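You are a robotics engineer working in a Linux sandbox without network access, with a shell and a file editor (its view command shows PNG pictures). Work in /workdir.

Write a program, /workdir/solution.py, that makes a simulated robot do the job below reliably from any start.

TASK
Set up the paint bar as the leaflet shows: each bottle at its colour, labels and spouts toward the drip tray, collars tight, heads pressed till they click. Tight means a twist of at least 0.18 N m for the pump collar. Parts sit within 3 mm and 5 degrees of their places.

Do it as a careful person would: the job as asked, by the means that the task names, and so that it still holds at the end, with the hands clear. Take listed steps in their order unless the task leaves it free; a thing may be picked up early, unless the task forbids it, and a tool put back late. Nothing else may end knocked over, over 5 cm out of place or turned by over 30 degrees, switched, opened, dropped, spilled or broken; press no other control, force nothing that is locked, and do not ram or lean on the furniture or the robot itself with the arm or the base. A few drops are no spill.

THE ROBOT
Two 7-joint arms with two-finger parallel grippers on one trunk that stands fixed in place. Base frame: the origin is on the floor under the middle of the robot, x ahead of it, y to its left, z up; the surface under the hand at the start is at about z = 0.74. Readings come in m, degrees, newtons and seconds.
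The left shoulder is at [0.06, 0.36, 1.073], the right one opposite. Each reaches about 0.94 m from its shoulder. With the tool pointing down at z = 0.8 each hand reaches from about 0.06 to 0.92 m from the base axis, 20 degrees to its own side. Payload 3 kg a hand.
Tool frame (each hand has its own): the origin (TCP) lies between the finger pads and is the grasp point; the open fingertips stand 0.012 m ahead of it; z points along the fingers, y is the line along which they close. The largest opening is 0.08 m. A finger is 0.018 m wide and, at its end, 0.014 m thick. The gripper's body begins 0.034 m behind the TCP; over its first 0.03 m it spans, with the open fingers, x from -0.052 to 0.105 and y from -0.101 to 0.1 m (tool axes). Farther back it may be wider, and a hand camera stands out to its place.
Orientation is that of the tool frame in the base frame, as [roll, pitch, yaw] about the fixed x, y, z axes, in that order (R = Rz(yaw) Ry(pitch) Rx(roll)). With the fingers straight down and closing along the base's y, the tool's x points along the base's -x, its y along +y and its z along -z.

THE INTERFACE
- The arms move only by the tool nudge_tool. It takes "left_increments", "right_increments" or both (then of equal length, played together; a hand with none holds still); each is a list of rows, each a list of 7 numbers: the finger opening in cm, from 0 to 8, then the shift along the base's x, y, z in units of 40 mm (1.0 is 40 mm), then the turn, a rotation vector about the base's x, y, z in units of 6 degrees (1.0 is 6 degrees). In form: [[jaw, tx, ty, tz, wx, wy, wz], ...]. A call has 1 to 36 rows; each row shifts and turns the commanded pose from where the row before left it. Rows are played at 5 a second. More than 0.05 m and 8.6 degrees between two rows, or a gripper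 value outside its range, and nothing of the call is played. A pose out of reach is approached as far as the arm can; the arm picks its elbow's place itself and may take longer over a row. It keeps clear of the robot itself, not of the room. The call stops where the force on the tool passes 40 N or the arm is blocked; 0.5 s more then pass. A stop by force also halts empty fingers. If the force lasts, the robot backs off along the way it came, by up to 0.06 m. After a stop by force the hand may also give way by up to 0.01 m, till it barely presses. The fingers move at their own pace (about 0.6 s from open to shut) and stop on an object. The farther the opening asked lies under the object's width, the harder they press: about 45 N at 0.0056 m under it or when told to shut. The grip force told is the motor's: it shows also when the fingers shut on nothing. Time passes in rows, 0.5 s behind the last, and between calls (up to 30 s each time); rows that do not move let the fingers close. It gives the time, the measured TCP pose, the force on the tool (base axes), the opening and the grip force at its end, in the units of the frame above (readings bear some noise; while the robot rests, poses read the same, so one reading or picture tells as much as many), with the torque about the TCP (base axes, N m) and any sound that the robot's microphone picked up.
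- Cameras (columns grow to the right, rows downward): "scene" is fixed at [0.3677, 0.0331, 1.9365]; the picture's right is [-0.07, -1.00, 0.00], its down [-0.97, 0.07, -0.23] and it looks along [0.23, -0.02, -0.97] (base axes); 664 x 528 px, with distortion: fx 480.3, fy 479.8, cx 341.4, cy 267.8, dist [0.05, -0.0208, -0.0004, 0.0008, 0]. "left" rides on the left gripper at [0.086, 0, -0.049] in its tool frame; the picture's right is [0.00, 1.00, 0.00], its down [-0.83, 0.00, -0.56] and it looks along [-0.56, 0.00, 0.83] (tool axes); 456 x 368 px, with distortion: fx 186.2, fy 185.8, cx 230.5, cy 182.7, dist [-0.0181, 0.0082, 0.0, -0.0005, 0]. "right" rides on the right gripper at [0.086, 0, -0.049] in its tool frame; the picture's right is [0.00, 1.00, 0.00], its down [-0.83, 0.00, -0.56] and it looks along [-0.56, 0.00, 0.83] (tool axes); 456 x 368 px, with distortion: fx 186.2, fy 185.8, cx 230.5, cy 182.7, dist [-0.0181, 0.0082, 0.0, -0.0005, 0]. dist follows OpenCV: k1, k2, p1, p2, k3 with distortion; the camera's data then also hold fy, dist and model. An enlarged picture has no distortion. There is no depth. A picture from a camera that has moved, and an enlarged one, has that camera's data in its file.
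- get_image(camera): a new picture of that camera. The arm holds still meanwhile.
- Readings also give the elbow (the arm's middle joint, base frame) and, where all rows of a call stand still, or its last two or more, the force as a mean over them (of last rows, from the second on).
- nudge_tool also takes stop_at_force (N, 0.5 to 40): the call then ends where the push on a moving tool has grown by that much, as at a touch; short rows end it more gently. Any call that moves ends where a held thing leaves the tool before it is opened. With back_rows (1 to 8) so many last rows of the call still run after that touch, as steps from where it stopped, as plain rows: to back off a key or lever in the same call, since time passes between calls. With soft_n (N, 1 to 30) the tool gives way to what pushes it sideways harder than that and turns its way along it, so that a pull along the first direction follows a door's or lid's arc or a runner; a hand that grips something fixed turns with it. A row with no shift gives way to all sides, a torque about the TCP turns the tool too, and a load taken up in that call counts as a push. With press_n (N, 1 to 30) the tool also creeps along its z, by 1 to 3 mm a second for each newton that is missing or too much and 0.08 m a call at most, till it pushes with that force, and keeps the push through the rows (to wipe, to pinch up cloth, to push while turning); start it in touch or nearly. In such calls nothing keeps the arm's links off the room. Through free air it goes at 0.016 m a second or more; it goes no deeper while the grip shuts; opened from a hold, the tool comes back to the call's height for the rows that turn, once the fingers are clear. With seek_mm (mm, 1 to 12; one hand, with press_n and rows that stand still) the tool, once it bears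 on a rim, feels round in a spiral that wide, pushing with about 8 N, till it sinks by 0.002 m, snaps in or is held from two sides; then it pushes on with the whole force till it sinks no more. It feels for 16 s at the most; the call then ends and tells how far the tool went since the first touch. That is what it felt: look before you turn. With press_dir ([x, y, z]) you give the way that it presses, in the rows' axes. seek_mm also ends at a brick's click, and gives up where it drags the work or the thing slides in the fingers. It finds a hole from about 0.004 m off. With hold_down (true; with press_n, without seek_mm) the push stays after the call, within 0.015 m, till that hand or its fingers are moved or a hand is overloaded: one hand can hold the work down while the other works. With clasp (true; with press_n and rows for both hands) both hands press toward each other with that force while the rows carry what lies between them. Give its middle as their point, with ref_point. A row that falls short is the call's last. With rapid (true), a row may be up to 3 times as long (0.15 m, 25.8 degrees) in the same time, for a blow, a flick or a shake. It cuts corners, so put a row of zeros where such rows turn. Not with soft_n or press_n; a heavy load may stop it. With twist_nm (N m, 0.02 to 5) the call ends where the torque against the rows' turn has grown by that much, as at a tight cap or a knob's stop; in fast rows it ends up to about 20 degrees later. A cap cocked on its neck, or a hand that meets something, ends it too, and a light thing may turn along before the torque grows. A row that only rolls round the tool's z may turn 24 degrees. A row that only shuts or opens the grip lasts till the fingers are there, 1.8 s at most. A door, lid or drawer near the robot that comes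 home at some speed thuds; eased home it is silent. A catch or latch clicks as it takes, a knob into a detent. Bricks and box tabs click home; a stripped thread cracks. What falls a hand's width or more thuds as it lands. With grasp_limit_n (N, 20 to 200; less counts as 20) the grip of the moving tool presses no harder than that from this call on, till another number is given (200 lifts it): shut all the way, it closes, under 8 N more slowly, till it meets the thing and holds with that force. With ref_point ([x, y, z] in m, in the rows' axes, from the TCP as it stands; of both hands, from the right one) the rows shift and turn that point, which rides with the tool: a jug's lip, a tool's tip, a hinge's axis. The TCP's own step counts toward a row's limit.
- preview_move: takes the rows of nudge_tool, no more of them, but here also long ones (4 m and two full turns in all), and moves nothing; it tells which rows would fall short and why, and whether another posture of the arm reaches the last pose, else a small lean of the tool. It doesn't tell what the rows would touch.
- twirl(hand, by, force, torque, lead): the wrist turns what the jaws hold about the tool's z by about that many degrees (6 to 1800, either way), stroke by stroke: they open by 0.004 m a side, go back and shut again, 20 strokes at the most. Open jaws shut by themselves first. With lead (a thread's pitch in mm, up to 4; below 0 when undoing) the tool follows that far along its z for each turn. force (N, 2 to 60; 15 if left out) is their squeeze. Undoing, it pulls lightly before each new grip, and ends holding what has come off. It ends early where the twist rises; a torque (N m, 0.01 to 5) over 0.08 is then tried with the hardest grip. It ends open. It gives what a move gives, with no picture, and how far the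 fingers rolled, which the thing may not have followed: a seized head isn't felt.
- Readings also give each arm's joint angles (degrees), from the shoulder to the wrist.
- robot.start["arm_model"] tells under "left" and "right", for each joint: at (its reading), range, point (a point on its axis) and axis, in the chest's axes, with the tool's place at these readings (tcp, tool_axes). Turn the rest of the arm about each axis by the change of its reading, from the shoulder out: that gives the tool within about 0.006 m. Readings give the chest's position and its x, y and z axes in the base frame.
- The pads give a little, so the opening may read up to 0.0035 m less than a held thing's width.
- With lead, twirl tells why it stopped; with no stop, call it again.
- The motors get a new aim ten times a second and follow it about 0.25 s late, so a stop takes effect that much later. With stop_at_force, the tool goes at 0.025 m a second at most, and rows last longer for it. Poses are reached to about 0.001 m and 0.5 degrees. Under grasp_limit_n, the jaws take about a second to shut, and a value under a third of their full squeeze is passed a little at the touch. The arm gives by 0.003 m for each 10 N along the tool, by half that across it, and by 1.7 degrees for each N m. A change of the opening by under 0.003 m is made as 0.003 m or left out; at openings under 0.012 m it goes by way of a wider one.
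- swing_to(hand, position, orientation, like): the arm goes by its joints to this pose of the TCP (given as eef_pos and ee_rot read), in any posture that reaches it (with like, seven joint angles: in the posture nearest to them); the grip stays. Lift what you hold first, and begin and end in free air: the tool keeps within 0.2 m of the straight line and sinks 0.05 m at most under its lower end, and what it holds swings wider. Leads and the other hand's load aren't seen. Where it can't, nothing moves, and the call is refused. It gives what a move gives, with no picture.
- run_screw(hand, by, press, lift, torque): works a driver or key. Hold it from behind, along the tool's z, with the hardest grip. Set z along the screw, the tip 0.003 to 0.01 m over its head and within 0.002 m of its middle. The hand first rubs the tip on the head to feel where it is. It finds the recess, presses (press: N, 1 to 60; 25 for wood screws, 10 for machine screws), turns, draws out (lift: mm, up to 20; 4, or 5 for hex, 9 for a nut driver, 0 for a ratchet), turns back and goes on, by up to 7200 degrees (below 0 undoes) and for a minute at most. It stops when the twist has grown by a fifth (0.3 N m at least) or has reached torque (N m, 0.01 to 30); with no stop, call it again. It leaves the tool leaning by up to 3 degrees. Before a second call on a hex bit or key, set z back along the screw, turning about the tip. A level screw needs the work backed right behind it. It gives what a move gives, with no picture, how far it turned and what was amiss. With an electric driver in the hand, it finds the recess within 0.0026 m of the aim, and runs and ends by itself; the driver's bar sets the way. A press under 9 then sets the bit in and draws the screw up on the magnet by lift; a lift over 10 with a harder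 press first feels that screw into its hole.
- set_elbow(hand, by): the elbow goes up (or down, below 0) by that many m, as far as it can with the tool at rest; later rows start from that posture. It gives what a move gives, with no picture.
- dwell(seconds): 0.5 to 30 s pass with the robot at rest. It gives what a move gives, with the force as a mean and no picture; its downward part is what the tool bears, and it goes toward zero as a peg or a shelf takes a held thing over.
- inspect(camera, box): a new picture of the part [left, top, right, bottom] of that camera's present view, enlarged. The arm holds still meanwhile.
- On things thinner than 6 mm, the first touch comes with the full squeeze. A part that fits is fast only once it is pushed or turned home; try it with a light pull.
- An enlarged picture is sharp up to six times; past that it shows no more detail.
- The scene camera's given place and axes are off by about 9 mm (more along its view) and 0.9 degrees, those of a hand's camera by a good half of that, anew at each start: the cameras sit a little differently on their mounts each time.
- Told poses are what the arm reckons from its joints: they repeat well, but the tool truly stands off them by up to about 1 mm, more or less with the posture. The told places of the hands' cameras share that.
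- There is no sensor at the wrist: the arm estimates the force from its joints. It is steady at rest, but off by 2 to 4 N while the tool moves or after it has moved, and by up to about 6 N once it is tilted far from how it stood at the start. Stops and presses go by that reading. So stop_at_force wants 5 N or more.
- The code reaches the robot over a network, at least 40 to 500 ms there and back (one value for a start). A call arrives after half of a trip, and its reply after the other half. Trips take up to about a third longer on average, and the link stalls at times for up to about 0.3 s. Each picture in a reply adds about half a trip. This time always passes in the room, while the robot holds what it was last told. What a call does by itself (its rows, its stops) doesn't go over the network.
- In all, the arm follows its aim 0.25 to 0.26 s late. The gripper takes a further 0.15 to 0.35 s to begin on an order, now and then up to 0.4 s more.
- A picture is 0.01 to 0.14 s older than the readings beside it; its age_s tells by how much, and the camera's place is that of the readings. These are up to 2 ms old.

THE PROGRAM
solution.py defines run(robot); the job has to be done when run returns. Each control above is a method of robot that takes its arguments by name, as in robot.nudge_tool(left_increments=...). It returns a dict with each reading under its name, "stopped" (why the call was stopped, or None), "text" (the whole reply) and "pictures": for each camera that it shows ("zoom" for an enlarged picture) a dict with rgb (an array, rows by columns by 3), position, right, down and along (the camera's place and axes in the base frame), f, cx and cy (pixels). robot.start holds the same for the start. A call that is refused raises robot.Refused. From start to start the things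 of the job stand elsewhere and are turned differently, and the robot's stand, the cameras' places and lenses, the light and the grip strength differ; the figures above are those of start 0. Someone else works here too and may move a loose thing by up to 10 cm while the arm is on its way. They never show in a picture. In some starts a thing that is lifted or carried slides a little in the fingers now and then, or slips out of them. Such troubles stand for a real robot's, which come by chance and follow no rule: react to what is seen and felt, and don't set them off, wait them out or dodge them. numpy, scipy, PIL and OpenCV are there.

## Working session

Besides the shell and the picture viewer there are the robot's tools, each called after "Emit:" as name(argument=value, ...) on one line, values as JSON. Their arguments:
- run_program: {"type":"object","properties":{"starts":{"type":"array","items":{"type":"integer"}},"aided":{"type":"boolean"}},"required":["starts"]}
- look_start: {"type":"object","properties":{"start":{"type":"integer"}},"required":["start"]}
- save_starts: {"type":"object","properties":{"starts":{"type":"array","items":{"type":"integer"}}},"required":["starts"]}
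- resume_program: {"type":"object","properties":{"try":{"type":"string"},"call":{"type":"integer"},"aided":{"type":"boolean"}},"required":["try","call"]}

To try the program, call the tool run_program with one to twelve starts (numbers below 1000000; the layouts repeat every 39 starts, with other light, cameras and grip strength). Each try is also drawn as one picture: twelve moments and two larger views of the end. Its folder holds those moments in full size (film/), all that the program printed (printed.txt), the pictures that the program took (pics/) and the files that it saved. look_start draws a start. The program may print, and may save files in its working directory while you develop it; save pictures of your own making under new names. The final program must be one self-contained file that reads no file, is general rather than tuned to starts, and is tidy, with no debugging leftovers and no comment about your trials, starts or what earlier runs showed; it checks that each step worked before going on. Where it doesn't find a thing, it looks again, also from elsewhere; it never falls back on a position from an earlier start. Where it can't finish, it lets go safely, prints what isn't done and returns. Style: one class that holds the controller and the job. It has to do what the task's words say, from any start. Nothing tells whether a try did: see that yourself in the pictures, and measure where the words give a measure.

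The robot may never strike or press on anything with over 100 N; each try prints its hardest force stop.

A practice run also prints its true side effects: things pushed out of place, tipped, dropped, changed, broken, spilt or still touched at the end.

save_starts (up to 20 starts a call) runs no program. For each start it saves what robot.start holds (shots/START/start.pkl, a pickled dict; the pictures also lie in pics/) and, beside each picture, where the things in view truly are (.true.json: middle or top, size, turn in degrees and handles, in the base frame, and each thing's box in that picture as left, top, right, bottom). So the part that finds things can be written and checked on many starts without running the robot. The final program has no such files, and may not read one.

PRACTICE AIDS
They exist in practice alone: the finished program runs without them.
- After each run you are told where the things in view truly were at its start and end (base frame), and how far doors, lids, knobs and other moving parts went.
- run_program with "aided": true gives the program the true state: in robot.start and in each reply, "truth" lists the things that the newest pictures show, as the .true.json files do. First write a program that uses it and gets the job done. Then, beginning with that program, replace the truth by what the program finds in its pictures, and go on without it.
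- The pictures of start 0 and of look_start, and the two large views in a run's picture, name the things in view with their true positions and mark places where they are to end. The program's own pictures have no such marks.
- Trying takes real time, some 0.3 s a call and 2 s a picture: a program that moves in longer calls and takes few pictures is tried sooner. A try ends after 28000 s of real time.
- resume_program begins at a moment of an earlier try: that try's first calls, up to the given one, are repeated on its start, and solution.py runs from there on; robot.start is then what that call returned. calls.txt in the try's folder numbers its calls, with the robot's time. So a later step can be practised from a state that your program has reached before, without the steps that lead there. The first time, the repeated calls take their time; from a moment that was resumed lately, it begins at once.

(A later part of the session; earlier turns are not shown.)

```bash
cd /workdir; cat runs/013_start14/out.txt | cut -c1-220 | tail -150
```

```text
 44    98  trouble_at [500.  40. 740.]/-66
 44    98   -> 21.6
 44    98  trouble_at [560.  60. 740.]/-96
 44    98   -> 22.4
 44    98  trouble_at [560.  60. 740.]/-36
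 44    98   -> 21.7
 44    98  trouble_at [440.  20. 740.]/-66
 44    98   -> 21.7
 44    98  trouble_at [558.5  29.1 740.4]/-66
 44    98   -> 21.5
 44    98  install tray3 
 49   122     fit#11 stand n2 q 0.90 at [558.8  29.7 739.8] -65.6 step [ 0.3 -0.4 -0.6 -0.  -0.  -0. ] err [-0.2 -0.3 -0.2] dyaw 0.4 tilt 0.0/0
 53   130     fit#12 tray n2 q 0.66 at [801.  328.7 737.1] 89.8 step [ 0.3 -0.9 -0.2 -0.  -0.  -0.2] err [ 1.  -1.3 -2.9] dyaw -0.2 tilt 0.0/0
 53   130   take tray3 plan(left cost 2.9 at [106.4   0.   20. ] head -90 lean 0 yaw 180)
 55   134      fit#13 tray n1 q 0.63 at [801.6 327.6 737.5] 90.3 step [ 0.5 -1.1  0.4 -0.  -0.5  0.5] err [ 1.5 -2.4 -2.5] dyaw 0.3 tilt 0.5/0
 55   134      fit#14 tray n3 q 0.60 at [801.1 328.7 737.1] 89.8 step [ 0. -0. -0. -0. -0.  0.] err [ 1.1 -1.3 -2.9] dyaw -0.2 tilt 0.0/0
 57   138      . left 4 [801.5 434.3 757.5] F [-2.7, -1.4, -0.3] T [0.21, -0.17, 0.04] w 0.0184  
 62   145   put tray3  plan(left cost 2.9 at [106.4   0.   20. ] head -90 lean 0 yaw 180)
 64   153      fit#15 tray n1 q 0.77 at [526.6  15.6 775. ] 114.2 step [-0.1 -0.  -0.   0.4 -0.1 -0.2] err [ 1.6  1.5 -1. ] dyaw 0.2 tilt 0.4/1
 65   153      fit#16 stand n1 q 0.82 at [558.7  30.  740.1] -65.5 step [-0.2  0.3  0.3  0.  -0.2  0.1] err [-0.4  0.   0.1] dyaw 0.5 tilt 0.1/0
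 65   153      fit#17 stand n3 q 0.88 at [558.8  29.7 739.9] -65.5 step [-0.   0.   0.1 -0.  -0.   0. ] err [-0.2 -0.3 -0.1] dyaw 0.5 tilt 0.0/0
 69   160      . left 4 [481.1 110.7 772.3] F [-0.7, 1.6, 1.5] T [-0.04, 0.07, 0.15] w 0.0024 stopped in row 4 (left hand): the force on the tool changed by as much as was asked; the c 
 70   162      . left 5 [481.2 110.8 772.1] F [-0.1, 1.1, 0.8] T [0.03, 0.11, 0.01] w 0.0024 stopped in row 4 (left hand): the force on the tool changed by as much as was asked; the c 
 73   167      fit#18 tray n1 q 0.52 at [527.2  14.9 775.7] 114.7 step [ 0.1  0.   0.1  0.3 -0.2 -0. ] err [ 1.2  1.9 -1.3] dyaw -0.3 tilt 0.4/1
 74   167      fit#19 stand n1 q 0.85 at [558.5  29.8 740.1] -65.4 step [-0.3  0.   0.2  0.  -0.2  0.1] err [-0.5 -0.2  0.1] dyaw 0.6 tilt 0.2/0
 74   167      fit#20 stand n4 q 0.87 at [558.8  29.7 739.9] -65.5 step [-0.   0.   0.1 -0.  -0.   0. ] err [-0.2 -0.3 -0.1] dyaw 0.5 tilt 0.0/0
 78   174      . left 4 [481.9 111.5 771.3] F [1.5, 2.0, -0.7] T [-0.02, 0.28, -0.08] w 0.0024  
 79   176      . left 4 [481.1 111.8 768.4] F [-0.4, 2.4, -1.3] T [-0.12, 0.01, 0.03] w 0.0024 stopped in row 4 (left hand): the force on the tool changed by as much as was asked; the c 
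 81   180   check_seat left tray3  180
 85   189      fit#21 tray n2 q 0.90 at [524.3  14.5 749.9] 114.7 step [-0.4  0.4 -0.   0.  -0.   0.2] err [-0.7  0.5 -0.1] dyaw -0.3 tilt 0.0/0
 85   189  install grate4 
 89   199     fit#22 tray n2 q 0.89 at [524.4  14.6 749.9] 114.7 step [0.1 0.1 0.  0.  0.  0.1] err [-0.6  0.6 -0.1] dyaw -0.3 tilt 0.0/0
 93   207     fit#23 grate n2 q 0.84 at [700.  364.3 739.7] 87.9 step [-0.5  0.2  1.6  0.   0.   0.5] err [0.  0.3 0.2] dyaw -0.1 tilt 0.0/0
 93   207   take grate4 plan(left cost 1.2 at [-37.   0.  23.] head 90 lean 0 yaw 0)
 95   214      fit#24 grate n1 q 1.00 at [700.1 364.3 739.4] 88.0 step [ 0.1 -0.  -0.3  0.1 -0.   0.1] err [ 0.1  0.2 -0.1] dyaw -0.0 tilt 0.1/0
 95   214      fit#25 grate n3 q 0.89 at [700.1 364.3 739.4] 88.0 step [ 0.1  0.  -0.3  0.  -0.   0.1] err [ 0.1  0.3 -0.1] dyaw -0.0 tilt 0.0/0
 99   222      . left 6 [698.6 328.3 762. ] F [-0.6, 0.4, 1.7] T [0.05, 0.28, 0.04] w 0.02  
104   229   put grate4  plan(left cost 1.2 at [-37.   0.  23.] head 90 lean 0 yaw 0)
106   236      fit#26 grate n1 q 0.97 at [523.5  13.7 786.1] 114.5 step [ 0.1 -0.1  0.  -0.4  0.3  0. ] err [-0.4 -0.2 -0.4] dyaw -0.5 tilt 0.5/0
107   236      fit#27 tray n1 q 0.63 at [525.6  14.9 749.9] 113.9 step [ 1.2  0.3 -0.  -0.   0.  -0.9] err [ 0.6  0.9 -0.1] dyaw -1.1 tilt 0.0/0
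107   236      fit#28 tray n3 q 0.78 at [524.4  14.6 750. ] 114.8 step [ 0.  -0.   0.1  0.   0.   0. ] err [-0.6  0.6  0. ] dyaw -0.2 tilt 0.0/0
111   244      . left 6 [539.2 -18.8 778.3] F [0.1, 1.2, -0.5] T [-0.03, 0.15, -0.07] w 0.0038  
112   245      . left 4 [539.5 -19.6 776.2] F [-0.4, 1.2, 3.5] T [-0.06, 0.34, -0.11] w 0.0038  
114   250   check_seat left grate4  0
118   258      fit#29 grate n2 q 0.94 at [524.7  14.3 753.5] 114.8 step [-0.1 -0.2  0.5  0.   0.  -0. ] err [-0.3  0.3 -0. ] dyaw -0.2 tilt 0.0/0
118   258  install yellow bottle5 
122   265     fit#30 stand n2 q 0.84 at [558.2  29.4 739.9] -65.2 step [ 0.4 -0.4 -0.1 -0.  -0.   0.3] err [ 0.2  0.4 -0.1] dyaw -0.2 tilt 0.0/0
126   273     fit#31 bottle n2 q 0.90 at [578.9 360.4 739.2] 86.3 step [ 0.7  0.1 -2.1 -0.  -0.  -0.5] err [-0.1  0.4 -0.8] dyaw 0.3 tilt 0.0/0
126   273   find_label left yellow bottle5
132   289   take yellow bottle5 plan(left cost 0.6 at [  0.   0. 104.] head -90 lean 0 yaw 0)
134   292      fit#32 bottle n1 q 0.96 at [578.9 359.8 739.6] 86.3 step [-0.  -0.6  0.5 -0.  -0.1 -0.1] err [-0.2 -0.2 -0.4] dyaw 0.3 tilt 0.1/0
134   292      fit#33 bottle n3 q 0.83 at [578.8 360.  739.6] 87.2 step [-0.1 -0.3  0.4  0.  -0.   0.9] err [-0.2  0.  -0.4] dyaw 1.2 tilt 0.0/0
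138   300      . left 6 [578.8 359.7 844.6] F [-0.3, 1.0, 1.6] T [0.07, 0.05, 0.14] w 0.05  
143   307   put yellow bottle5  plan(left cost 0.6 at [  0.   0. 104.] head -90 lean 0 yaw 0)
145   315      fit#34 bottle n1 q 0.83 at [558.3 110.2 801.1] -65.2 step [ 0.1  0.1 -0.1  0.1 -0.3 -0.3] err [-0.8  0.   0.1] dyaw 0.8 tilt 0.2/0
146   315      fit#35 stand n1 q 0.90 at [557.9  29.2 739.9] -65.4 step [-0.3 -0.2 -0.   0.1  0.2 -0.2] err [-0.   0.2 -0.1] dyaw -0.4 tilt 0.1/0
146   315      fit#36 stand n3 q 0.85 at [558.1  29.3 739.9] -65.2 step [-0.1 -0.1  0.  -0.  -0.  -0. ] err [ 0.1  0.3 -0.1] dyaw -0.2 tilt 0.1/0
150   323      . left 12 [559.3 110.1 858.7] F [0.8, 1.6, -1.7] T [-0.14, 0.17, 0.03] w 0.0259  
151   325      . left 4 [557.7 111.4 855.8] F [1.2, 0.8, -0.5] T [-0.03, 0.18, -0.01] w 0.0259  
153   329   check_seat left yellow bottle5  0
157   336      fit#37 bottle n2 q 0.88 at [557.9 110.9 751.3] -65.1 step [ 0.1  0.1 -0.5  0.  -0.   0.1] err [-0.1 -0.1 -0.7] dyaw 0.9 tilt 0.0/0
157   336  install blue bottle6 
161   346     fit#38 stand n2 q 0.83 at [558.   29.6 740.1] -65.3 step [-0.2  0.3  0.2  0.   0.  -0.1] err [-0.1  0.6  0.1] dyaw -0.3 tilt 0.1/0
165   354     fit#39 bottle n2 q 0.90 at [607.8 455.6 738.8] 29.9 step [ 0.1  0.4 -1.6  0.   0.   2.3] err [-0.2  0.6 -1.2] dyaw 0.9 tilt 0.0/0
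165   354   find_label left blue bottle6
171   369   take blue bottle6 plan(left cost 0.3 at [  0.   0. 104.] head -120 lean 0 yaw 0)
173   375      fit#40 bottle n1 q 0.90 at [607.9 455.2 739.2] 29.2 step [ 0.  -0.4  0.4 -0.  -0.1 -0.8] err [-0.2  0.2 -0.8] dyaw 0.2 tilt 0.1/0
173   375      fit#41 bottle n3 q 0.85 at [607.8 455.4 739.3] 29.5 step [-0.1 -0.1  0.5  0.   0.  -0.5] err [-0.2  0.4 -0.7] dyaw 0.5 tilt 0.0/0
177   382      . left 7 [607.6 456.1 843.2] F [-0.8, 0.5, 1.3] T [0.06, -0.05, 0.02] w 0.05  
182   390   put blue bottle6  plan(left cost 0.3 at [  0.   0. 104.] head -120 lean 0 yaw 0)
184   397      fit#42 bottle n1 q 0.86 at [590.   43.8 802.8] -65.5 step [-0.   0.1  0.3 -0.   0.2 -0.1] err [ 0.1  0.  -1.2] dyaw -0.5 tilt 0.3/0
185   397      fit#43 stand n1 q 0.93 at [558.3  29.7 739.9] -65.5 step [ 0.4  0.1 -0.2 -0.   0.3 -0.2] err [ 0.4  0.8 -0.1] dyaw -0.5 tilt 0.3/0
185   397      fit#44 stand n3 q 0.87 at [558.3  29.7 739.7] -65.3 step [ 0.3  0.1 -0.4  0.   0.  -0. ] err [ 0.2  0.7 -0.3] dyaw -0.3 tilt 0.0/0
189   405      . left 12 [589.   43.8 858.5] F [-0.3, 1.2, -0.6] T [-0.1, 0.16, 0.04] w 0.0259  
190   407      . left 4 [588.1  43.3 854.9] F [-0.2, 0.9, 1.4] T [0.01, 0.21, 0.09] w 0.0259  
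192   411   check_seat left blue bottle6  0
196   419      fit#45 bottle n2 q 0.86 at [589.4  43.4 751.6] -64.2 step [ 0.1 -0.1 -0.1 -0.  -0.  -0.3] err [ 0.4  0.4 -0.4] dyaw 0.8 tilt 0.0/0
196   419  install green bottle7 
200   428     fit#46 stand n2 q 0.84 at [558.5  29.7 739.8] -65.4 step [ 0.2  0.   0.   0.  -0.  -0. ] err [ 0.5  0.7 -0.2] dyaw -0.4 tilt 0.0/0
204   436     fit#47 bottle n2 q 0.75 at [549.  276.9 740.3] 4.0 step [ 0.2  0.  -0.7  0.  -0.  -0.4] err [-1.  -0.1  0.3] dyaw 0.0 tilt 0.0/0
204   436   find_label left green bottle7
210   452   take green bottle7 plan(left cost 0.7 at [  0.   0. 104.] head 30 lean 0 yaw 0)
212   458      fit#48 bottle n1 q 0.93 at [549.5 277.1 740. ] -175.9 step [ 0.5  0.2 -0.3 -0.1  0.2  0. ] err [-0.3  0.2  0. ] dyaw 0.1 tilt 0.2/0
212   458      fit#49 bottle n3 q 0.73 at [549.4 277.  739.5] -176.6 step [ 0.4  0.2 -0.8  0.  -0.  -0.6] err [-0.6  0.  -0.5] dyaw -0.6 tilt 0.0/0
216   465      . left 6 [548.9 276.1 843.8] F [0.6, 1.7, 0.4] T [-0.09, 0.16, 0.21] w 0.05  
221   473   put green bottle7  plan(left cost 0.7 at [  0.   0. 104.] head 30 lean 0 yaw 0)
223   479      fit#50 bottle n1 q 0.87 at [619.8 -23.4 801.7] -65.3 step [-0.2 -0.2  0.2 -0.2 -0.4  0. ] err [-0.5 -0.1 -0.3] dyaw -0.3 tilt 0.4/0
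224   479      fit#51 stand n1 q 0.82 at [558.3  29.9 739.7] -65.4 step [-0.2  0.2 -0.1  0.1  0.1 -0. ] err [ 0.3  0.9 -0.3] dyaw -0.4 tilt 0.0/0
224   479      fit#52 stand n3 q 0.82 at [558.4  29.8 739.8] -65.4 step [-0.  0.  0.  0. -0. -0.] err [ 0.4  0.8 -0.2] dyaw -0.4 tilt 0.0/0
228   488      . left 12 [621.4 -23.7 858.9] F [0.9, 1.0, -1.8] T [-0.02, 0.15, 0.07] w 0.0259  
229   490      . left 5 [621.6 -24.6 855.1] F [-1.8, 1.5, 2.5] T [-0.17, -0.06, 0.04] w 0.0259  
231   494   check_seat left green bottle7  0
235   500      fit#53 bottle n2 q 0.85 at [620.4 -23.3 751.2] -65.5 step [ 0.4 -0.1 -0.7 -0.  -0.  -0.1] err [ 0.4  0.7 -0.8] dyaw 0.5 tilt 0.0/0
235   500  install barrel11 
240   514     fit#54 bottle n2 q 0.78 at [557.4 111.4 751.9] -65.6 step [-0.1  0.   0.6 -0.   0.  -0.3] err [-0.6  0.4 -0.1] dyaw 0.4 tilt 0.0/0
244   528     fit#55 barrel n2 q 0.96 at [ 785.  -169.6  836.1] -90.0 step [-0.3 -0.1  0.3  0.1  0.2 -0. ] err [-0.1  0.5  0.6] tilt 0.3/0
244   528   take barrel11 plan(right cost 0.2 at [ 0.  0. 17.] head 150 lean 0 yaw 0)
246   532      fit#56 barrel n1 q 0.94 at [ 784.9 -169.3  836.3] -90.0 step [-0.1  0.3  0.1 -0.3 -0.2  0. ] err [-0.2  0.6  0.8] tilt 0.2/0
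246   532      fit#57 barrel n3 q 0.92 at [ 784.9 -169.4  836.4] -90.0 step [-0.1  0.1  0.3 -0.3 -0.3  0. ] err [-0.1  0.5  0.9] tilt 0.2/0
250   540      . right 10 [ 785.4 -169.7  853.5] F [-1.8, 0.4, 0.1] T [-0.09, -0.13, 0.02] w 0.0356  
255   550   put barrel11  plan(right cost 0.2 at [ 0.  0. 17.] head 150 lean 0 yaw 0)
257   555      fit#58 barrel n1 q 0.86 at [556.9 112.7 968.4] -65.4 step [-0.1  0.1 -0.2  0.3  0.3  0. ] err [-0.1  0.9 -0.1] tilt 0.4/0
258   555      fit#59 bottle n1 q 0.90 at [558.  111.  752.1] -65.9 step [ 0.6 -0.5  0.2 -0.  -0.2 -0.4] err [-0.2 -0.   0.1] dyaw 0.1 tilt 0.2/0
258   555      fit#60 bottle n3 q 0.83 at [557.5 111.2 751.9] -65.1 step [ 0.1 -0.2 -0.   0.   0.   0.5] err [-0.5  0.2 -0.1] dyaw 0.9 tilt 0.0/0
262   567      . right 30 [557.4 112.3 886.1] F [-0.2, 0.8, 0.1] T [-0.19, -0.06, 0.03] w 0.0132  
265   573      fit#61 barrel n1 q 0.82 at [557.2 111.  968.8] -65.6 step [-0.   0.1 -0.   0.1  0.1  0. ] err [-0.9  0.2  0.3] tilt 0.4/0
266   573      fit#62 bottle n1 q 0.90 at [557.8 110.6 752.1] -65.8 step [ 0.3 -0.6  0.2 -0.1 -0.2 -0.7] err [-0.4 -0.3  0.1] dyaw 0.2 tilt 0.2/0
266   573      fit#63 bottle n4 q 0.79 at [557.5 111.1 751.7] -65.4 step [-0.  -0.1 -0.2  0.  -0.  -0.3] err [-0.5  0.1 -0.3] dyaw 0.6 tilt 0.0/0
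270   585      . right 30 [558.2 111.6 883.1] F [-0.7, 0.2, -0.6] T [-0.12, 0.06, 0.01] w 0.0132  
271   587      . right 4 [557.8 111.9 881.6] F [-0.1, 0.2, 2.1] T [-0.04, 0.1, 0.04] w 0.0132  
273   590   check_seat right barrel11  0
277   596      fit#64 barrel n2 q 0.87 at [557.8 110.5 864.2] -65.4 step [-0.1 -0.1  0.5  0.1 -0.3 -0. ] err [-0.   0.6  0.7] tilt 0.3/0
277   596  install barrel12 
281   605     fit#65 bottle n2 q 0.75 at [588.9  43.3 751.5] -64.2 step [ 0.3 -0.1 -0.2 -0.  -0.   0. ] err [-0.1  0.4 -0.5] dyaw 0.8 tilt 0.0/0
285   614     fit#66 barrel n2 q 0.93 at [ 784.8 -239.8  836.1] -90.0 step [ 0.5 -0.4  0.3  0.  -0.1  0. ] err [-0.2  0.2  0.6] tilt 0.1/0
285   614   take barrel12 plan(right cost 0.0 at [ 0.  0. 17.] head 150 lean 0 yaw 0)
287   619      fit#67 barrel n1 q 0.96 at [ 784.8 -239.7  836.3] -90.0 step [ 0.1  0.1  0.2 -0.1  0.1 -0. ] err [-0.2  0.3  0.8] tilt 0.1/0
287   619      fit#68 barrel n3 q 0.95 at [ 784.8 -239.8  836.5] -90.0 step [-0.  -0.   0.4 -0.1  0.1 -0. ] err [-0.2  0.2  1. ] tilt 0.1/0
291   627      . right 10 [ 785.1 -239.9  854.5] F [-0.8, -0.8, 0.0] T [-0.04, -0.05, 0.02] w 0.0359  
296   637   put barrel12  plan(right cost 0.0 at [ 0.  0. 17.] head 150 lean 0 yaw 0)
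298   642      fit#69 barrel n1 q 0.79 at [590.3  43.9 968.4] -65.3 step [ 0.1  0.3 -0.   0.1  0.2  0. ] err [-0.7 -0.  -0.1] tilt 0.2/0
299   642      fit#70 bottle n1 q 0.87 at [589.3  42.5 751.6] -64.8 step [ 0.4 -0.8  0.1 -0.3 -0.  -0.6] err [ 0.3 -0.1 -0.4] dyaw 0.2 tilt 0.3/0
299   642      fit#71 bottle n3 q 0.76 at [589.2  43.2 751.6] -64.7 step [ 0.3 -0.2  0.1  0.   0.  -0.6] err [ 0.2  0.2 -0.4] dyaw 0.3 tilt 0.0/0
303   654      . right 30 [589.6  43.2 883.7] F [-0.2, 0.4, 0.2] T [-0.22, -0.08, 0.1] w 0.0132  
304   656      . right 4 [589.6  43.4 881.5] F [-0.8, -0.6, 5.0] T [-0.06, 0.0, 0.03] w 0.0132  
306   660   check_seat right barrel12  0
310   666      fit#72 barrel n2 q 0.90 at [589.7  43.1 864.4] -65.4 step [ 0.1 -0.1  0.7  0.  -0.1  0. ] err [-0.3  0.1  0.9] tilt 0.1/0
310   666  install barrel13 
314   674     fit#73 bottle n2 q 0.86 at [620.  -23.4 752.1] -65.1 step [ 0.6 -0.1  0.9 -0.  -0.   1.8] err [-0.1  0.6  0.1] dyaw 0.9 tilt 0.0/0
318   684     fit#74 barrel n2 q 0.91 at [ 784.8 -309.7  836.1] -90.0 step [ 0.5 -0.2  0.3 -0.1 -0.  -0. ] err [-0.2  0.3  0.6] tilt 0.1/0
318   684   take barrel13 plan(right cost 0.0 at [ 0.  0. 17.] head 150 lean 0 yaw 0)
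320   688      fit#75 barrel n1 q 0.96 at [ 784.7 -309.8  836.2] -90.0 step [-0.1 -0.1  0.1  0.   0.1 -0. ] err [-0.4  0.2  0.7] tilt 0.1/0
320   688      fit#76 barrel n3 q 0.92 at [ 784.7 -309.7  836.1] -90.0 step [-0.   0.  -0.1 -0.   0.1 -0. ] err [-0.3  0.3  0.6] tilt 0.1/0
324   696      . right 10 [ 785.3 -310.2  853. ] F [-0.6, 0.1, -0.1] T [-0.14, -0.14, 0.16] w 0.0359  
328   705   put barrel13  plan(right cost 0.0 at [ 0.  0. 17.] head 150 lean 0 yaw 0)
330   710      fit#77 barrel n1 q 0.74 at [620.2 -22.2 968.7] -65.7 step [ 0.   0.3  0.2 -0.2  0.1 -0. ] err [-0.9  0.5  0.2] tilt 0.7/0
331   710      fit#78 bottle n1 q 0.84 at [620.1 -24.2 752.2] -66.7 step [ 0.1 -0.7  0.  -0.2 -0.  -1.5] err [0.  0.1 0.2] dyaw -0.7 tilt 0.3/0
331   710      fit#79 bottle n3 q 0.84 at [619.9 -23.5 752. ] -65.0 step [-0.  -0.1 -0.2  0.  -0.   0.1] err [-0.1  0.5 -0. ] dyaw 1.0 tilt 0.0/0
335   722      . right 30 [620.3 -23.8 884.8] F [-0.4, 0.4, -0.4] T [-0.09, -0.09, -0.03] w 0.0132  
336   724      . right 5 [620.1 -24.4 881.2] F [-0.3, 0.3, 3.1] T [-0.1, 0.08, 0.16] w 0.0132  
338   728   check_seat right barrel13  0
342   734      fit#80 barrel n2 q 0.85 at [619.9 -24.3 864.9] -65.4 step [-0.  -0.   0.9  0.2 -0.1 -0. ] err [-0.1 -0.2  1.4] tilt 0.2/0
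342   734  install collar8 
347   748     fit#81 barrel n2 q 0.89 at [557.9 110.1 863.6] -65.4 step [ 0.1 -0.4 -0.6 -0.2  0.5  0. ] err [-0.2  0.1  0.1] tilt 0.1/0
351   754     fit#82 collar n2 q 0.71 at [ 488.6 -199.3  739.1] 0.0 step [ 0.6 -5.3 -6.9 -0.9 -0.2 -0. ] err [-0.5 -1.2 -0.4] tilt 0.9/0
351   754   take collar8 plan(left cost 3.7 at [ 0.  0. 19.] head -45 lean 0 yaw 90)
353   757      fit#83 collar n1 q 0.69 at [ 488.7 -199.3  739.1] 0.0 step [ 0.1 -0.  -0.  -0.  -0.   0. ] err [-0.4 -1.2 -0.4] tilt 0.9/0
353   757      fit#84 collar n3 q 0.75 at [ 488.6 -201.7  736.5] -0.0 step [ 0.  -2.3 -2.7 -1.2  0.6 -0. ] err [-0.4 -3.4 -3. ] tilt 2.1/0
356   760    !! the arm falls short of its goal
356   760  end; real 524 cpu 30
```

```bash
cd /workdir; cat dev/p1_vision.py
```

```text
"""Sets up the paint bar: stand, drip tray, grate, bottles, barrels, collars and pump heads.

Lengths are in mm and angles in degrees; poses are 4 x 4 matrices.  A part's own frame has its
origin in the middle of its foot (a barrel's: under its flange); fronts, labels and spouts
face its -y.
"""
import functools
import itertools
from types import SimpleNamespace

import cv2
import numpy as np
from scipy.spatial.transform import Rotation

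X, Y, UP = np.eye(3)
TABLE = 740.0
PAINTS = ("yellow", "blue", "green")
POCKETS = (-74.0, 0.0, 74.0)
POCKET_Y, RECESS_Y = 34.2, -35.7
RACK_PLACES = (-70.0, 0.0, 70.0)


# ---------------------------------------------------------------------------- geometry

def shift(x=0.0, y=0.0, z=0.0):
    pose = np.eye(4)
    pose[:3, 3] = x, y, z
    return pose


def turn(x=0.0, y=0.0, z=0.0):
    """The pose of a rotation vector."""
    pose = np.eye(4)
    pose[:3, :3] = Rotation.from_rotvec([x, y, z], degrees=True).as_matrix()
    return pose


def inverse(pose):
    return np.linalg.inv(pose)


def carry(pose, points):
    return np.asarray(points, float) @ pose[:3, :3].T + pose[:3, 3]


def rotvec(pose):
    return Rotation.from_matrix(pose[:3, :3]).as_rotvec(degrees=True)


def nudged(pose, step):
    """The pose shifted by step[:3] and turned about its own origin by step[3:]."""
    result = turn(*step[3:]) @ pose
    result[:3, 3] = pose[:3, 3] + step[:3]
    return result


def difference(pose, origin):
    """The step that nudges origin into pose."""
    return np.r_[pose[:3, 3] - origin[:3, 3], rotvec(pose @ inverse(origin))]


def wrap(angle):
    return (angle + 180.0) % 360.0 - 180.0


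def yaw_of(pose):
    return np.degrees(np.arctan2(pose[1, 0], pose[0, 0]))


def tilt_of(pose):
    return np.degrees(np.arccos(np.clip(pose[2, 2], -1.0, 1.0)))


def unit(vectors):
    return vectors / np.maximum(np.linalg.norm(vectors, axis=-1, keepdims=True), 1e-9)


def box(x0, x1, y0, y1, z0, z1):
    return False, np.array([x0, y0, z0], float), np.array([x1, y1, z1], float)


def drum(radius, z0, z1):
    return True, np.array([-radius, -radius, z0], float), np.array([radius, radius, z1], float)


def corners(solid):
    return np.array(list(itertools.product(*zip(solid[1], solid[2]))))


def hidden(points, eye, solids, skin=0.3):
    """Which points the solids hide from the eye."""
    ray = eye - points
    ray = np.where(np.abs(ray) < 1e-9, 1e-9, ray)
    result = np.zeros(len(points), bool)
    for is_round, low, high in solids:
        first, second = (low + skin - points) / ray, (high - skin - points) / ray
        enter, leave = np.minimum(first, second).max(1), np.maximum(first, second).min(1)
        if is_round:
            a, b = (ray[:, :2] ** 2).sum(1), (points * ray)[:, :2].sum(1)
            root = b * b - a * ((points[:, :2] ** 2).sum(1) - (high[0] - skin) ** 2)
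            half = np.sqrt(np.maximum(root, 0.0))
            enter, leave = np.maximum(enter, (-b - half) / a), np.minimum(leave, (half - b) / a)
        result |= (leave > np.maximum(enter, 0.0)) & (enter < 1.0)
    return result


# ---------------------------------------------------------------------------- the parts' shapes

SOLIDS = {
    "stand": [box(-118, 118, -70, 70, 0, 10), box(-118, 118, -70, -63, 0, 16),
              box(-118, -109, -70, 0, 0, 16), box(109, 118, -70, 0, 0, 16),
              box(-118, 118, -8.5, 9, 0, 16), box(-118, 118, -1.5, 9, 0, 42),
              box(-118, 118, 59.3, 70, 0, 42)]
             + [box(x0, x1, -1.5, 70, 0, 42) for x0, x1 in ((-118, -99), (-49, -25), (25, 49), (99, 118))],
    "tray": [box(-107, 107, -25, 25, 0, 3), box(-106, 106, -26, -23, 1, 16), box(-106, 106, 23, 26, 1, 16),
             box(-108, -105, -24, 24, 1, 16), box(105, 108, -24, 24, 1, 16)],
    "grate": [box(-103, 103, -21, 21, 0, 9), box(-38.8, -35.2, -12, 12, 0, 25), box(35.2, 38.8, -12, 12, 0, 25)],
    "bottle": [box(-24, 24, -17.5, 17.5, 3, 82), box(-17.5, 17.5, -24, 24, 3, 82), box(-21.5, 21.5, -21.5, 21.5, 0, 86),
               drum(17, 80, 90), drum(13.1, 80, 111.3)],
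    "barrel": [drum(3, -85, 0), drum(8.5, -35, 0), drum(12.5, 0, 2), drum(7, 0, 20), drum(4, 0, 38), drum(3, 0, 40)],
    "collar": [drum(17.3, 0, 15), drum(16, 0, 17)],
    "head": [drum(7.4, 0, 15), drum(13.5, 15, 27), box(-3, 3, -62, 0, 17, 23)],
    "board": [box(-115, 115, -117.5, 117.5, 0, 6), box(-115, 115, 72.5, 112.5, 66, 96),
              box(-115, -105, 72.5, 112.5, 0, 96), box(105, 115, 72.5, 112.5, 0, 96)],
    "leaflet": [box(-210, 210, 0.51 * z - 97, 0.51 * z - 94, z, z + 3) for z in range(0, 270, 12)],
}


def line(start, end, count):
    """Samples of a straight edge: points and directions."""
    start, end = np.array(start, float), np.array(end, float)
    along = np.linspace(0.06, 0.94, count)[:, None]
    return start + (end - start) * along, np.tile(unit(end - start), (count, 1))


def rectangle(x0, x1, y0, y1, z, counts, cut=0.0):
    return ([line((x0 + cut, y, z), (x1 - cut, y, z), counts[0]) for y in (y0, y1)]
            + [line((x, y0 + cut, z), (x, y1 - cut, z), counts[1]) for x in (x0, x1)])


def ring(radius, z, count=40):
    angle = np.arange(count) * 2 * np.pi / count
    cos, sin = np.cos(angle), np.sin(angle)
    return [(np.c_[radius * cos, radius * sin, z + 0 * cos], np.c_[-sin, cos, 0 * cos])]


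def flanks(start, end, radius, eye, count, facing=()):
    """The outlines of a round rod as seen from the eye; of a rounded edge, the one between its faces."""
    start, end = np.array(start, float), np.array(end, float)
    axis = unit(end - start)
    out = eye - start - axis * ((eye - start) @ axis)
    lean = radius / max(np.linalg.norm(out), 1e-6)
    if lean > 0.8:
        return []
    sides = [lean * unit(out) + side * np.sqrt(1 - lean ** 2) * np.cross(axis, unit(out)) for side in (-1, 1)]
    return [line(start + radius * side, end + radius * side, count) for side in sides
            if all(side @ face >= 0 for face in facing)]


def outline(kind, eye):
    """The edges of a part that a camera at eye may see, as points and directions."""
    def upright(radius, z0, z1, count):
        return flanks(z0 * UP, z1 * UP, radius, eye, count)

    if kind == "stand":
        edges = rectangle(-117.8, 117.8, -1.5, 69.8, 41.7, (24, 10)) + rectangle(-118, 118, -70, 70, 0, (16, 10))
        edges += [line((-x, y, 15.9), (x, y, 15.9), 24) for x, y in ((117.8, -69.8), (109.2, -62.9))]
        edges += [line((x, -63, 15.9), (x, -8, 15.9), 8) for x in (-117.8, -109.2, 109.2, 117.8)]
        for x in POCKETS:
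            edges += rectangle(x - 25, x + 25, POCKET_Y - 25, POCKET_Y + 25, 41.7, (7, 7))
            edges += rectangle(x - 22.2, x + 22.2, -1.4, 7, 41.7, (7, 3))[1:]
    elif kind == "tray":
        edges = rectangle(-108, 108, -26, 26, 15.5, (30, 14), 4) + rectangle(-105, 105, -23, 23, 16, (20, 8), 3)
    elif kind == "grate":
        edges = rectangle(-103, 103, -21, 21, 9, (30, 14))
        edges += [line((x, -12, 25), (x, 12, 25), 5) for x in (-38.8, -35.2, 35.2, 38.8)]
    elif kind == "bottle":
        edges = ring(13.1, 111.3, 32) + ring(9.3, 111.3, 32)
        for out, along in ((X, Y), (Y, -X), (-X, -Y), (-Y, X)):
            corner = 17.5 * (out + along)
            edges += flanks(corner + 8 * UP, corner + 78 * UP, 6.5, eye, 16, (out, along))
            for radius, z, face in ((7.8, 82.5, UP), (2.5, 2.5, -UP)):
                middle = (24 - radius) * out + z * UP
                edges += flanks(middle - 17 * along, middle + 17 * along, radius, eye, 14, (out, face))
    elif kind == "barrel":
        edges = ring(12.5, 2) + ring(3, 40, 16) + upright(7, 4, 19, 8) + upright(4, 23, 37, 10)
        edges += upright(8.5, -28, -2, 6) + upright(3, -84, -48, 8)
    elif kind == "collar":
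        edges = ring(7.6, 17, 24) + ring(16, 17) + ring(17.5, 0) + upright(17.5, 1, 14, 8)
    elif kind == "head":
        edges = ring(13.5, 26.5) + ring(13.5, 15) + upright(13.5, 16, 26, 4)
        edges += flanks((0, -16, 21), (0, -56, 19), 4, eye, 20)
    elif kind == "board":
        edges = rectangle(-115, 115, -117.5, 117.5, 6, (24, 24)) + rectangle(-115, 115, 72.5, 112.5, 96, (24, 8))
    else:
        edges = [line((-210, y, z), (210, y, z), 30) for y, z in ((-97, 0), (38, 265))]
        edges += [line((x, -97, 0), (x, 38, 265), 24) for x in (-210, 210)]
    return np.vstack([edge[0] for edge in edges]), np.vstack([edge[1] for edge in edges])


# ---------------------------------------------------------------------------- the parts' colours

# Mean and spread of log brightness, log red/green and log blue/green, relative to the table top.
COLOURS = {
    "table": ((0.0, 0.0, 0.0), (0.30, 0.04, 0.04)),
    "wood": ((-0.6, 0.10, -0.25), (0.22, 0.05, 0.07)),
    "hollow": ((-1.3, 0.10, -0.22), (0.30, 0.06, 0.08)),
    "white": ((0.17, -0.17, 0.035), (0.15, 0.03, 0.03)),
    "steel": ((-0.33, -0.14, 0.02), (0.20, 0.035, 0.03)),
    "slate": ((-0.08, -0.235, 0.08), (0.20, 0.025, 0.025)),
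    "black": ((-1.1, -0.14, 0.05), (0.35, 0.07, 0.05)),
    "yellow": ((-0.3, 0.02, -1.15), (0.35, 0.10, 0.38)),
    "blue": ((-0.5, -0.52, 0.53), (0.30, 0.13, 0.17)),
    "green": ((-0.65, -0.55, -0.44), (0.30, 0.14, 0.16)),
}


def patch(x0, x1, y0, y1):
    return np.array(list(itertools.product(np.arange(x0, x1 + 1, 4.0), np.arange(y0, y1 + 1, 4.0))))


def border(x, y):
    return np.vstack([edge[0][:, :2] for edge in rectangle(-x, x, -y, y, 0, (int(x / 2), int(y / 2)))])


def circles(*radii):
    return np.vstack([ring(radius, 0, 16)[0][0][:, :2] for radius in radii])


def colour_pattern(kind, paint=None):
    """What a part looks like from above: weight, colours, height and points of each feature."""
    timber, pale = ("wood", "hollow"), ("white", "steel")
    if kind == "stand":
        pockets = np.vstack([patch(x - 16, x + 16, 18, 50) for x in POCKETS])
        strips = np.vstack([patch(x - 18, x + 18, 0, 4) for x in POCKETS])
        return [(0.3, ("wood",), 14, patch(-112, 112, -66, -22)), (0.3, timber, 42, patch(-112, 112, 14, 66)),
                (0.25, ("hollow",), 36, pockets), (0.15, PAINTS, 42, strips), (-0.6, timber, 20, border(130, 82))]
    if kind == "tray":
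        return [(0.6, ("white",), 10, patch(-100, 100, -20, 20)), (0.4, pale, 10, patch(-100, 100, -20, 20)),
                (-1.0, pale + ("slate",), 10, border(118, 36))]
    if kind == "grate":
        return [(0.5, ("steel", "black"), 9, patch(-96, 96, -12, 12)),
                (0.5, pale + ("black",), 9, patch(-96, 96, -16, 16)),
                (-1.0, pale + ("slate", "black"), 9, border(113, 31))]
    if kind == "bottle":
        return ([(0.3, (paint,), z, circles(8, 17)) for z in (20, 50, 80)]
                + [(0.2, pale + ("black",), 110, circles(10)), (-0.3, (paint,), 50, circles(46))])
    if kind == "collar":
        return [(1.0, ("black",), 13, circles(5, 11)), (-0.5, ("black",), 10, circles(28)),
                (0.5, ("table", "slate"), 10, circles(30)), (-0.5, tuple(COLOURS), 10, circles(30))]
    if kind == "board":
        heads = np.vstack([patch(x - 6, x + 6, 6, 18) for x in RACK_PLACES])
        grey = ("slate", "steel")
        return [(0.6, ("slate",), 6, patch(-104, 104, -110, -46)), (0.3, grey, 96, patch(-108, 108, 78, 106)),
                (0.1, ("white",), 46, heads), (-0.6, ("slate",), 6, border(127, 130))]
    heights = (10, 70, 130, 190)
    return ([(0.25, pale, z, patch(-200, 200, 0.51 * z - 97, 0.51 * z - 96)) for z in heights]
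            + [(-0.4, pale, 20, np.vstack([patch(x, x + 40, -90, -84) for x in (-260, 220)])),
               (-0.4, pale, 0, patch(-200, 200, -112, -111))])


# ---------------------------------------------------------------------------- pictures

def gripper_solids(opening):
    """The gripper in the tool's frame."""
    solids = [box(-26, 26, -102, 102, -100, -34), box(70, 108, -17, 17, -82, -43), box(20, 75, -12, 12, -95, -60),
              box(-52, -25, -18, 18, -90, -50), drum(50, -160, -100), drum(80, -300, -160)]
    for thick, z0, z1 in ((14, -9, 12), (20, -22, -9), (27, -34, -22)):
        solids += [box(-10.5, 10.5, opening / 2, opening / 2 + thick, z0, z1),
                   box(-10.5, 10.5, -opening / 2 - thick, -opening / 2, z0, z1)]
    return solids


def project(shot, points):
    """Pixels of points given in the camera's frame."""
    return shot.centre + shot.f * points[..., :2] / np.maximum(points[..., 2:], 1.0)


def sample(image, pixels):
    pixels = np.clip(pixels, -9, 9999).astype(np.float32)
    return cv2.remap(image, pixels[..., 0], pixels[..., 1], cv2.INTER_LINEAR)


def make_shot(picture, hand, tool, opening, mount, slack):
    """A picture without distortion, in log colours, with the pixels that the gripper leaves free."""
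    rgb, f = picture["rgb"], picture["f"]
    free = np.full(rgb.shape[:2], 255, np.uint8)
    if "dist" in picture:
        told = np.array([[f, 0, picture["cx"] - 0.5], [0, picture["fy"], picture["cy"] - 0.5], [0, 0, 1]])
        wanted = np.array([told[0], [0, f, told[1, 2]], told[2]])
        rgb, free = (cv2.undistort(image, told, np.array(picture["dist"]), None, wanted) for image in (rgb, free))
    shot = SimpleNamespace(hand=hand, tool=tool, f=f, centre=np.array([picture["cx"], picture["cy"]]) - 0.5,
                           image=cv2.GaussianBlur(rgb.astype(np.float32), (0, 0), 1.0))
    solids = gripper_solids(opening)
    for _, low, high in [box(-26, 26, -102, 102, -50, -34)] + solids[6:]:
        points = carry(inverse(mount), corners((False, low - slack, high + slack)))
        cv2.fillConvexPoly(free, cv2.convexHull(project(shot, points).astype(np.int32)), 0)
    shot.free = cv2.erode((free > 250).astype(np.float32), np.ones((7, 7)), borderValue=0)
    return shot


def colour_shares(shot, camera):
    """For each colour, how likely each pixel shows it.  The table top sets the white balance."""
    image = np.log(shot.image + 12.0)
    features = np.dstack([image.mean(2), image[..., 0] - image[..., 1], image[..., 2] - image[..., 1]])
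    ground = np.stack(np.meshgrid(np.arange(300, 900, 8.0), np.arange(-520, 520, 8.0), TABLE), -1)[:, :, 0]
    pixels = project(shot, carry(inverse(camera), ground))
    seen = sample(features, pixels)[sample(shot.free, pixels) > 0.99]
    pink = seen[(np.abs(seen[:, 1] - 0.24) < 0.14) & (np.abs(seen[:, 2] + 0.11) < 0.11)]
    features -= np.median(pink, axis=0) if len(pink) > 50 else (4.9, 0.2, -0.11)
    odds = {name: np.exp(-0.5 * (((features - np.float32(mean)) / np.float32(spread)) ** 2).sum(2))
            / np.float32(np.prod(spread) ** 0.5) for name, (mean, spread) in COLOURS.items()}
    total = sum(odds.values()) + 0.02
    return {name: value / total for name, value in odds.items()}


def find_pattern(pattern, shots, cameras, area, yaws, cell=4.0):
    """How well the pattern matches at each place of the area, at its best yaw there."""
    reach = int(max(np.linalg.norm(feature[3], axis=1).max() for feature in pattern) / cell) + 2
    xs, ys = (np.arange(low - reach * cell, high + reach * cell, cell) for low, high in area)
    grid = np.stack(np.meshgrid(xs, ys, 0.0, indexing="ij"), -1)[:, :, 0]
    layers = []
    for _, colours, z, _ in pattern:
        total, weights = 0.0, 0.05
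        for shot, camera in zip(shots, cameras):
            points = grid + (0, 0, TABLE + z)
            steep = (camera[2, 3] - TABLE) / np.linalg.norm(points - camera[:3, 3], axis=2)
            pixels = project(shot, carry(inverse(camera), points))
            weight = sample(shot.free, pixels) * steep ** 4
            total = total + weight * sample(sum(shot.shares[name] for name in colours), pixels)
            weights = weights + weight
        layers.append((total / weights).astype(np.float32))
    best, best_yaw = np.full(grid.shape[:2], -9.0), np.zeros(grid.shape[:2])
    for yaw in yaws:
        score = 0.0
        for (weight, _, _, points), layer in zip(pattern, layers):
            cells = np.rint(points @ turn(z=yaw)[:2, :2].T / cell).astype(int) + reach
            kernel = np.zeros((2 * reach + 1,) * 2, np.float32)
            np.add.at(kernel, tuple(cells.T), weight / len(cells))
            score = score + cv2.filter2D(layer, -1, kernel)
        best_yaw[score > best] = yaw
        best = np.maximum(best, score)
    inner = np.s_[reach:-reach, reach:-reach]
    return best[inner], grid[inner][..., :2], best_yaw[inner]


def edge_samples(kind, pose, shot, camera, blockers):
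    """The part's visible edges in a picture, and how they move there with the part and the camera."""
    eye, axes = camera[:3, 3], camera[:3, :3]
    points, directions = outline(kind, carry(inverse(pose), eye))
    points, directions = carry(pose, points), directions @ pose[:3, :3].T
    local = carry(inverse(camera), points)
    pixels = project(shot, local)
    seen = sample(shot.free, pixels[None])[0] > 0.99
    for place, solids in [(pose, SOLIDS[kind])] + blockers:
        back = inverse(place)
        seen[seen] = ~hidden(carry(back, points[seen]), carry(back, eye), solids)
    points, directions, local, pixels = points[seen], directions[seen], local[seen], pixels[seen]
    flow = np.zeros((len(points), 2, 3))
    flow[:, 0, 0] = flow[:, 1, 1] = 1.0
    flow[:, :, 2] = -local[:, :2] / local[:, 2:]
    flow = flow * (shot.f / local[:, 2, None, None]) @ axes.T
    tangents = unit(np.einsum("nij,nj->ni", flow, directions))
    normals = np.c_[tangents[:, 1], -tangents[:, 0]]
    pull = np.einsum("ni,nij->nj", normals, flow)
    return SimpleNamespace(pixels=pixels, tangents=tangents, normals=normals, flow=flow, scale=shot.f / local[:, 2],
                           by_part=np.c_[pull, np.radians(np.cross(points - pose[:3, 3], pull))],
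                           by_camera=-np.c_[pull @ axes, np.radians(np.cross(local, pull @ axes))])


def ridge_maps(shot, spread):
    """Edge strength from 0 to 1 for eight directions, widened by spread pixels."""
    across, down = np.gradient(shot.image, axis=(1, 0))
    xx, xy, yy = ((a * b).sum(2) for a, b in ((across, across), (across, down), (down, down)))
    power = xx + yy + 1e-6
    size = 2 * int(spread) + 1
    maps = []
    for angle in np.arange(8) * np.pi / 8:
        cos, sin = float(np.cos(angle)), float(np.sin(angle))
        strength = ((xx * cos * cos + 2 * xy * cos * sin + yy * sin * sin) / power) ** 4 * power / (power + 30)
        widened = cv2.dilate(strength, cv2.getStructuringElement(cv2.MORPH_ELLIPSE, (size, size)))
        maps.append(cv2.blur(widened, (size, size)) * shot.free)
    return np.array(maps)


def search_edges(kind, poses, views, radius, plane=(X, Y)):
    """Of the poses, each shifted in the plane by up to radius, the one whose outline meets most edges."""
    steps = np.linspace(-radius, radius, 21)
    offsets = np.array(list(itertools.product(steps, steps))) @ plane
    maps = [ridge_maps(shot, 1 + 0.04 * radius * shot.f / np.linalg.norm(camera[:3, 3] - poses[0][:3, 3]))
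            for shot, camera, _ in views]
    best = (-1.0, poses[0])
    for pose in poses:
        total, count = np.zeros(len(offsets)), 20
        for view, ridges in zip(views, maps):
            edges = edge_samples(kind, pose, *view)
            pixels = np.rint(edges.pixels[:, :, None] + edges.flow @ offsets.T).astype(int)
            direction = np.rint(np.arctan2(edges.normals[:, 1], edges.normals[:, 0]) * 8 / np.pi).astype(int) % 8
            total += ridges[direction[:, None], pixels[:, 1].clip(0, ridges.shape[1] - 1),
                            pixels[:, 0].clip(0, ridges.shape[2] - 1)].sum(0)
            count += len(pixels)
        if total.max() / count > best[0]:
            best = total.max() / count, shift(*offsets[total.argmax()]) @ pose
    return best[1]


def nearest_edges(shot, edges, window):
    """The distance along each normal to the likeliest edge within the window, and whether there is one."""
    steps = np.arange(-np.ceil(window) - 1, np.ceil(window) + 1.1, 0.5)
    across = edges.pixels[:, None] + steps[None, :, None] * edges.normals[:, None]
    profile = sum(sample(shot.image, across + k * edges.tangents[:, None]) for k in (-1.5, 0, 1.5)) / 3
    slope = np.linalg.norm(profile[:, 2:] - profile[:, :-2], axis=2)
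    before, middle, after = slope[:, :-2], slope[:, 1:-1], slope[:, 2:]
    steps = steps[2:-2]
    merit = (np.minimum(middle, 20) * np.exp(-0.5 * (steps / (0.6 * window)) ** 2)
             * ((middle >= after) & (middle > before) & (middle > 3)))
    index = np.arange(len(merit)), merit.argmax(1)
    bend = np.minimum(before[index] - 2 * middle[index] + after[index], -1e-6)
    return steps[index[1]] + 0.25 * (before[index] - after[index]) / bend, merit[index] > 0


def fit_edges(kind, pose, views, spread, windows=(5, 4, 3, 2, 2), mount_spread=None, axes=np.eye(3)):
    """Moves the part, and optionally the camera on its mount, until its outline lies on the edges.

    spread tells how far the pose may be off along and about the axes.
    Returns the pose, the mount's correction and the share of the outline that met an edge.
    """
    frames = np.kron(np.diag([1, 1, 0, 0]), axes) + np.diag([0] * 6 + [1] * 6)
    firmness = frames @ np.diag(np.r_[spread, mount_spread or [1e-4] * 6] ** -2.0) @ frames.T
    prior, mount, share = pose, np.eye(4), 0.0
    for window in windows:
        rows, gaps, found, tolerance = [], [], [], []
        for shot, camera, blockers in views:
            edges = edge_samples(kind, pose, shot, camera @ mount, blockers)
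            if len(edges.pixels):
                gap, good = nearest_edges(shot, edges, window)
                rows.append(np.c_[edges.by_part, edges.by_camera])
                gaps.append(gap)
                found.append(good)
                tolerance.append(np.maximum(1.2, 0.4 * edges.scale))
        if sum(map(len, gaps)) < 20:
            return prior, np.eye(4), 0.0
        rows, gaps, found, tolerance = map(np.concatenate, (rows, gaps, found, tolerance))
        gone, step = np.r_[difference(pose, prior), difference(mount, np.eye(4))], np.zeros(12)
        for _ in range(5):
            weight = 0.3 * found / (1 + ((gaps - rows @ step) / (0.25 * window)) ** 2)
            step = np.linalg.solve(rows.T @ (weight[:, None] * rows) + firmness,
                                   rows.T @ (weight * gaps) - firmness @ gone)
        pose, mount = nudged(pose, step[:6]), mount @ nudged(np.eye(4), step[6:])
        share = np.mean(found & (np.abs(gaps - rows @ step) < tolerance))
    return pose, mount, share
```

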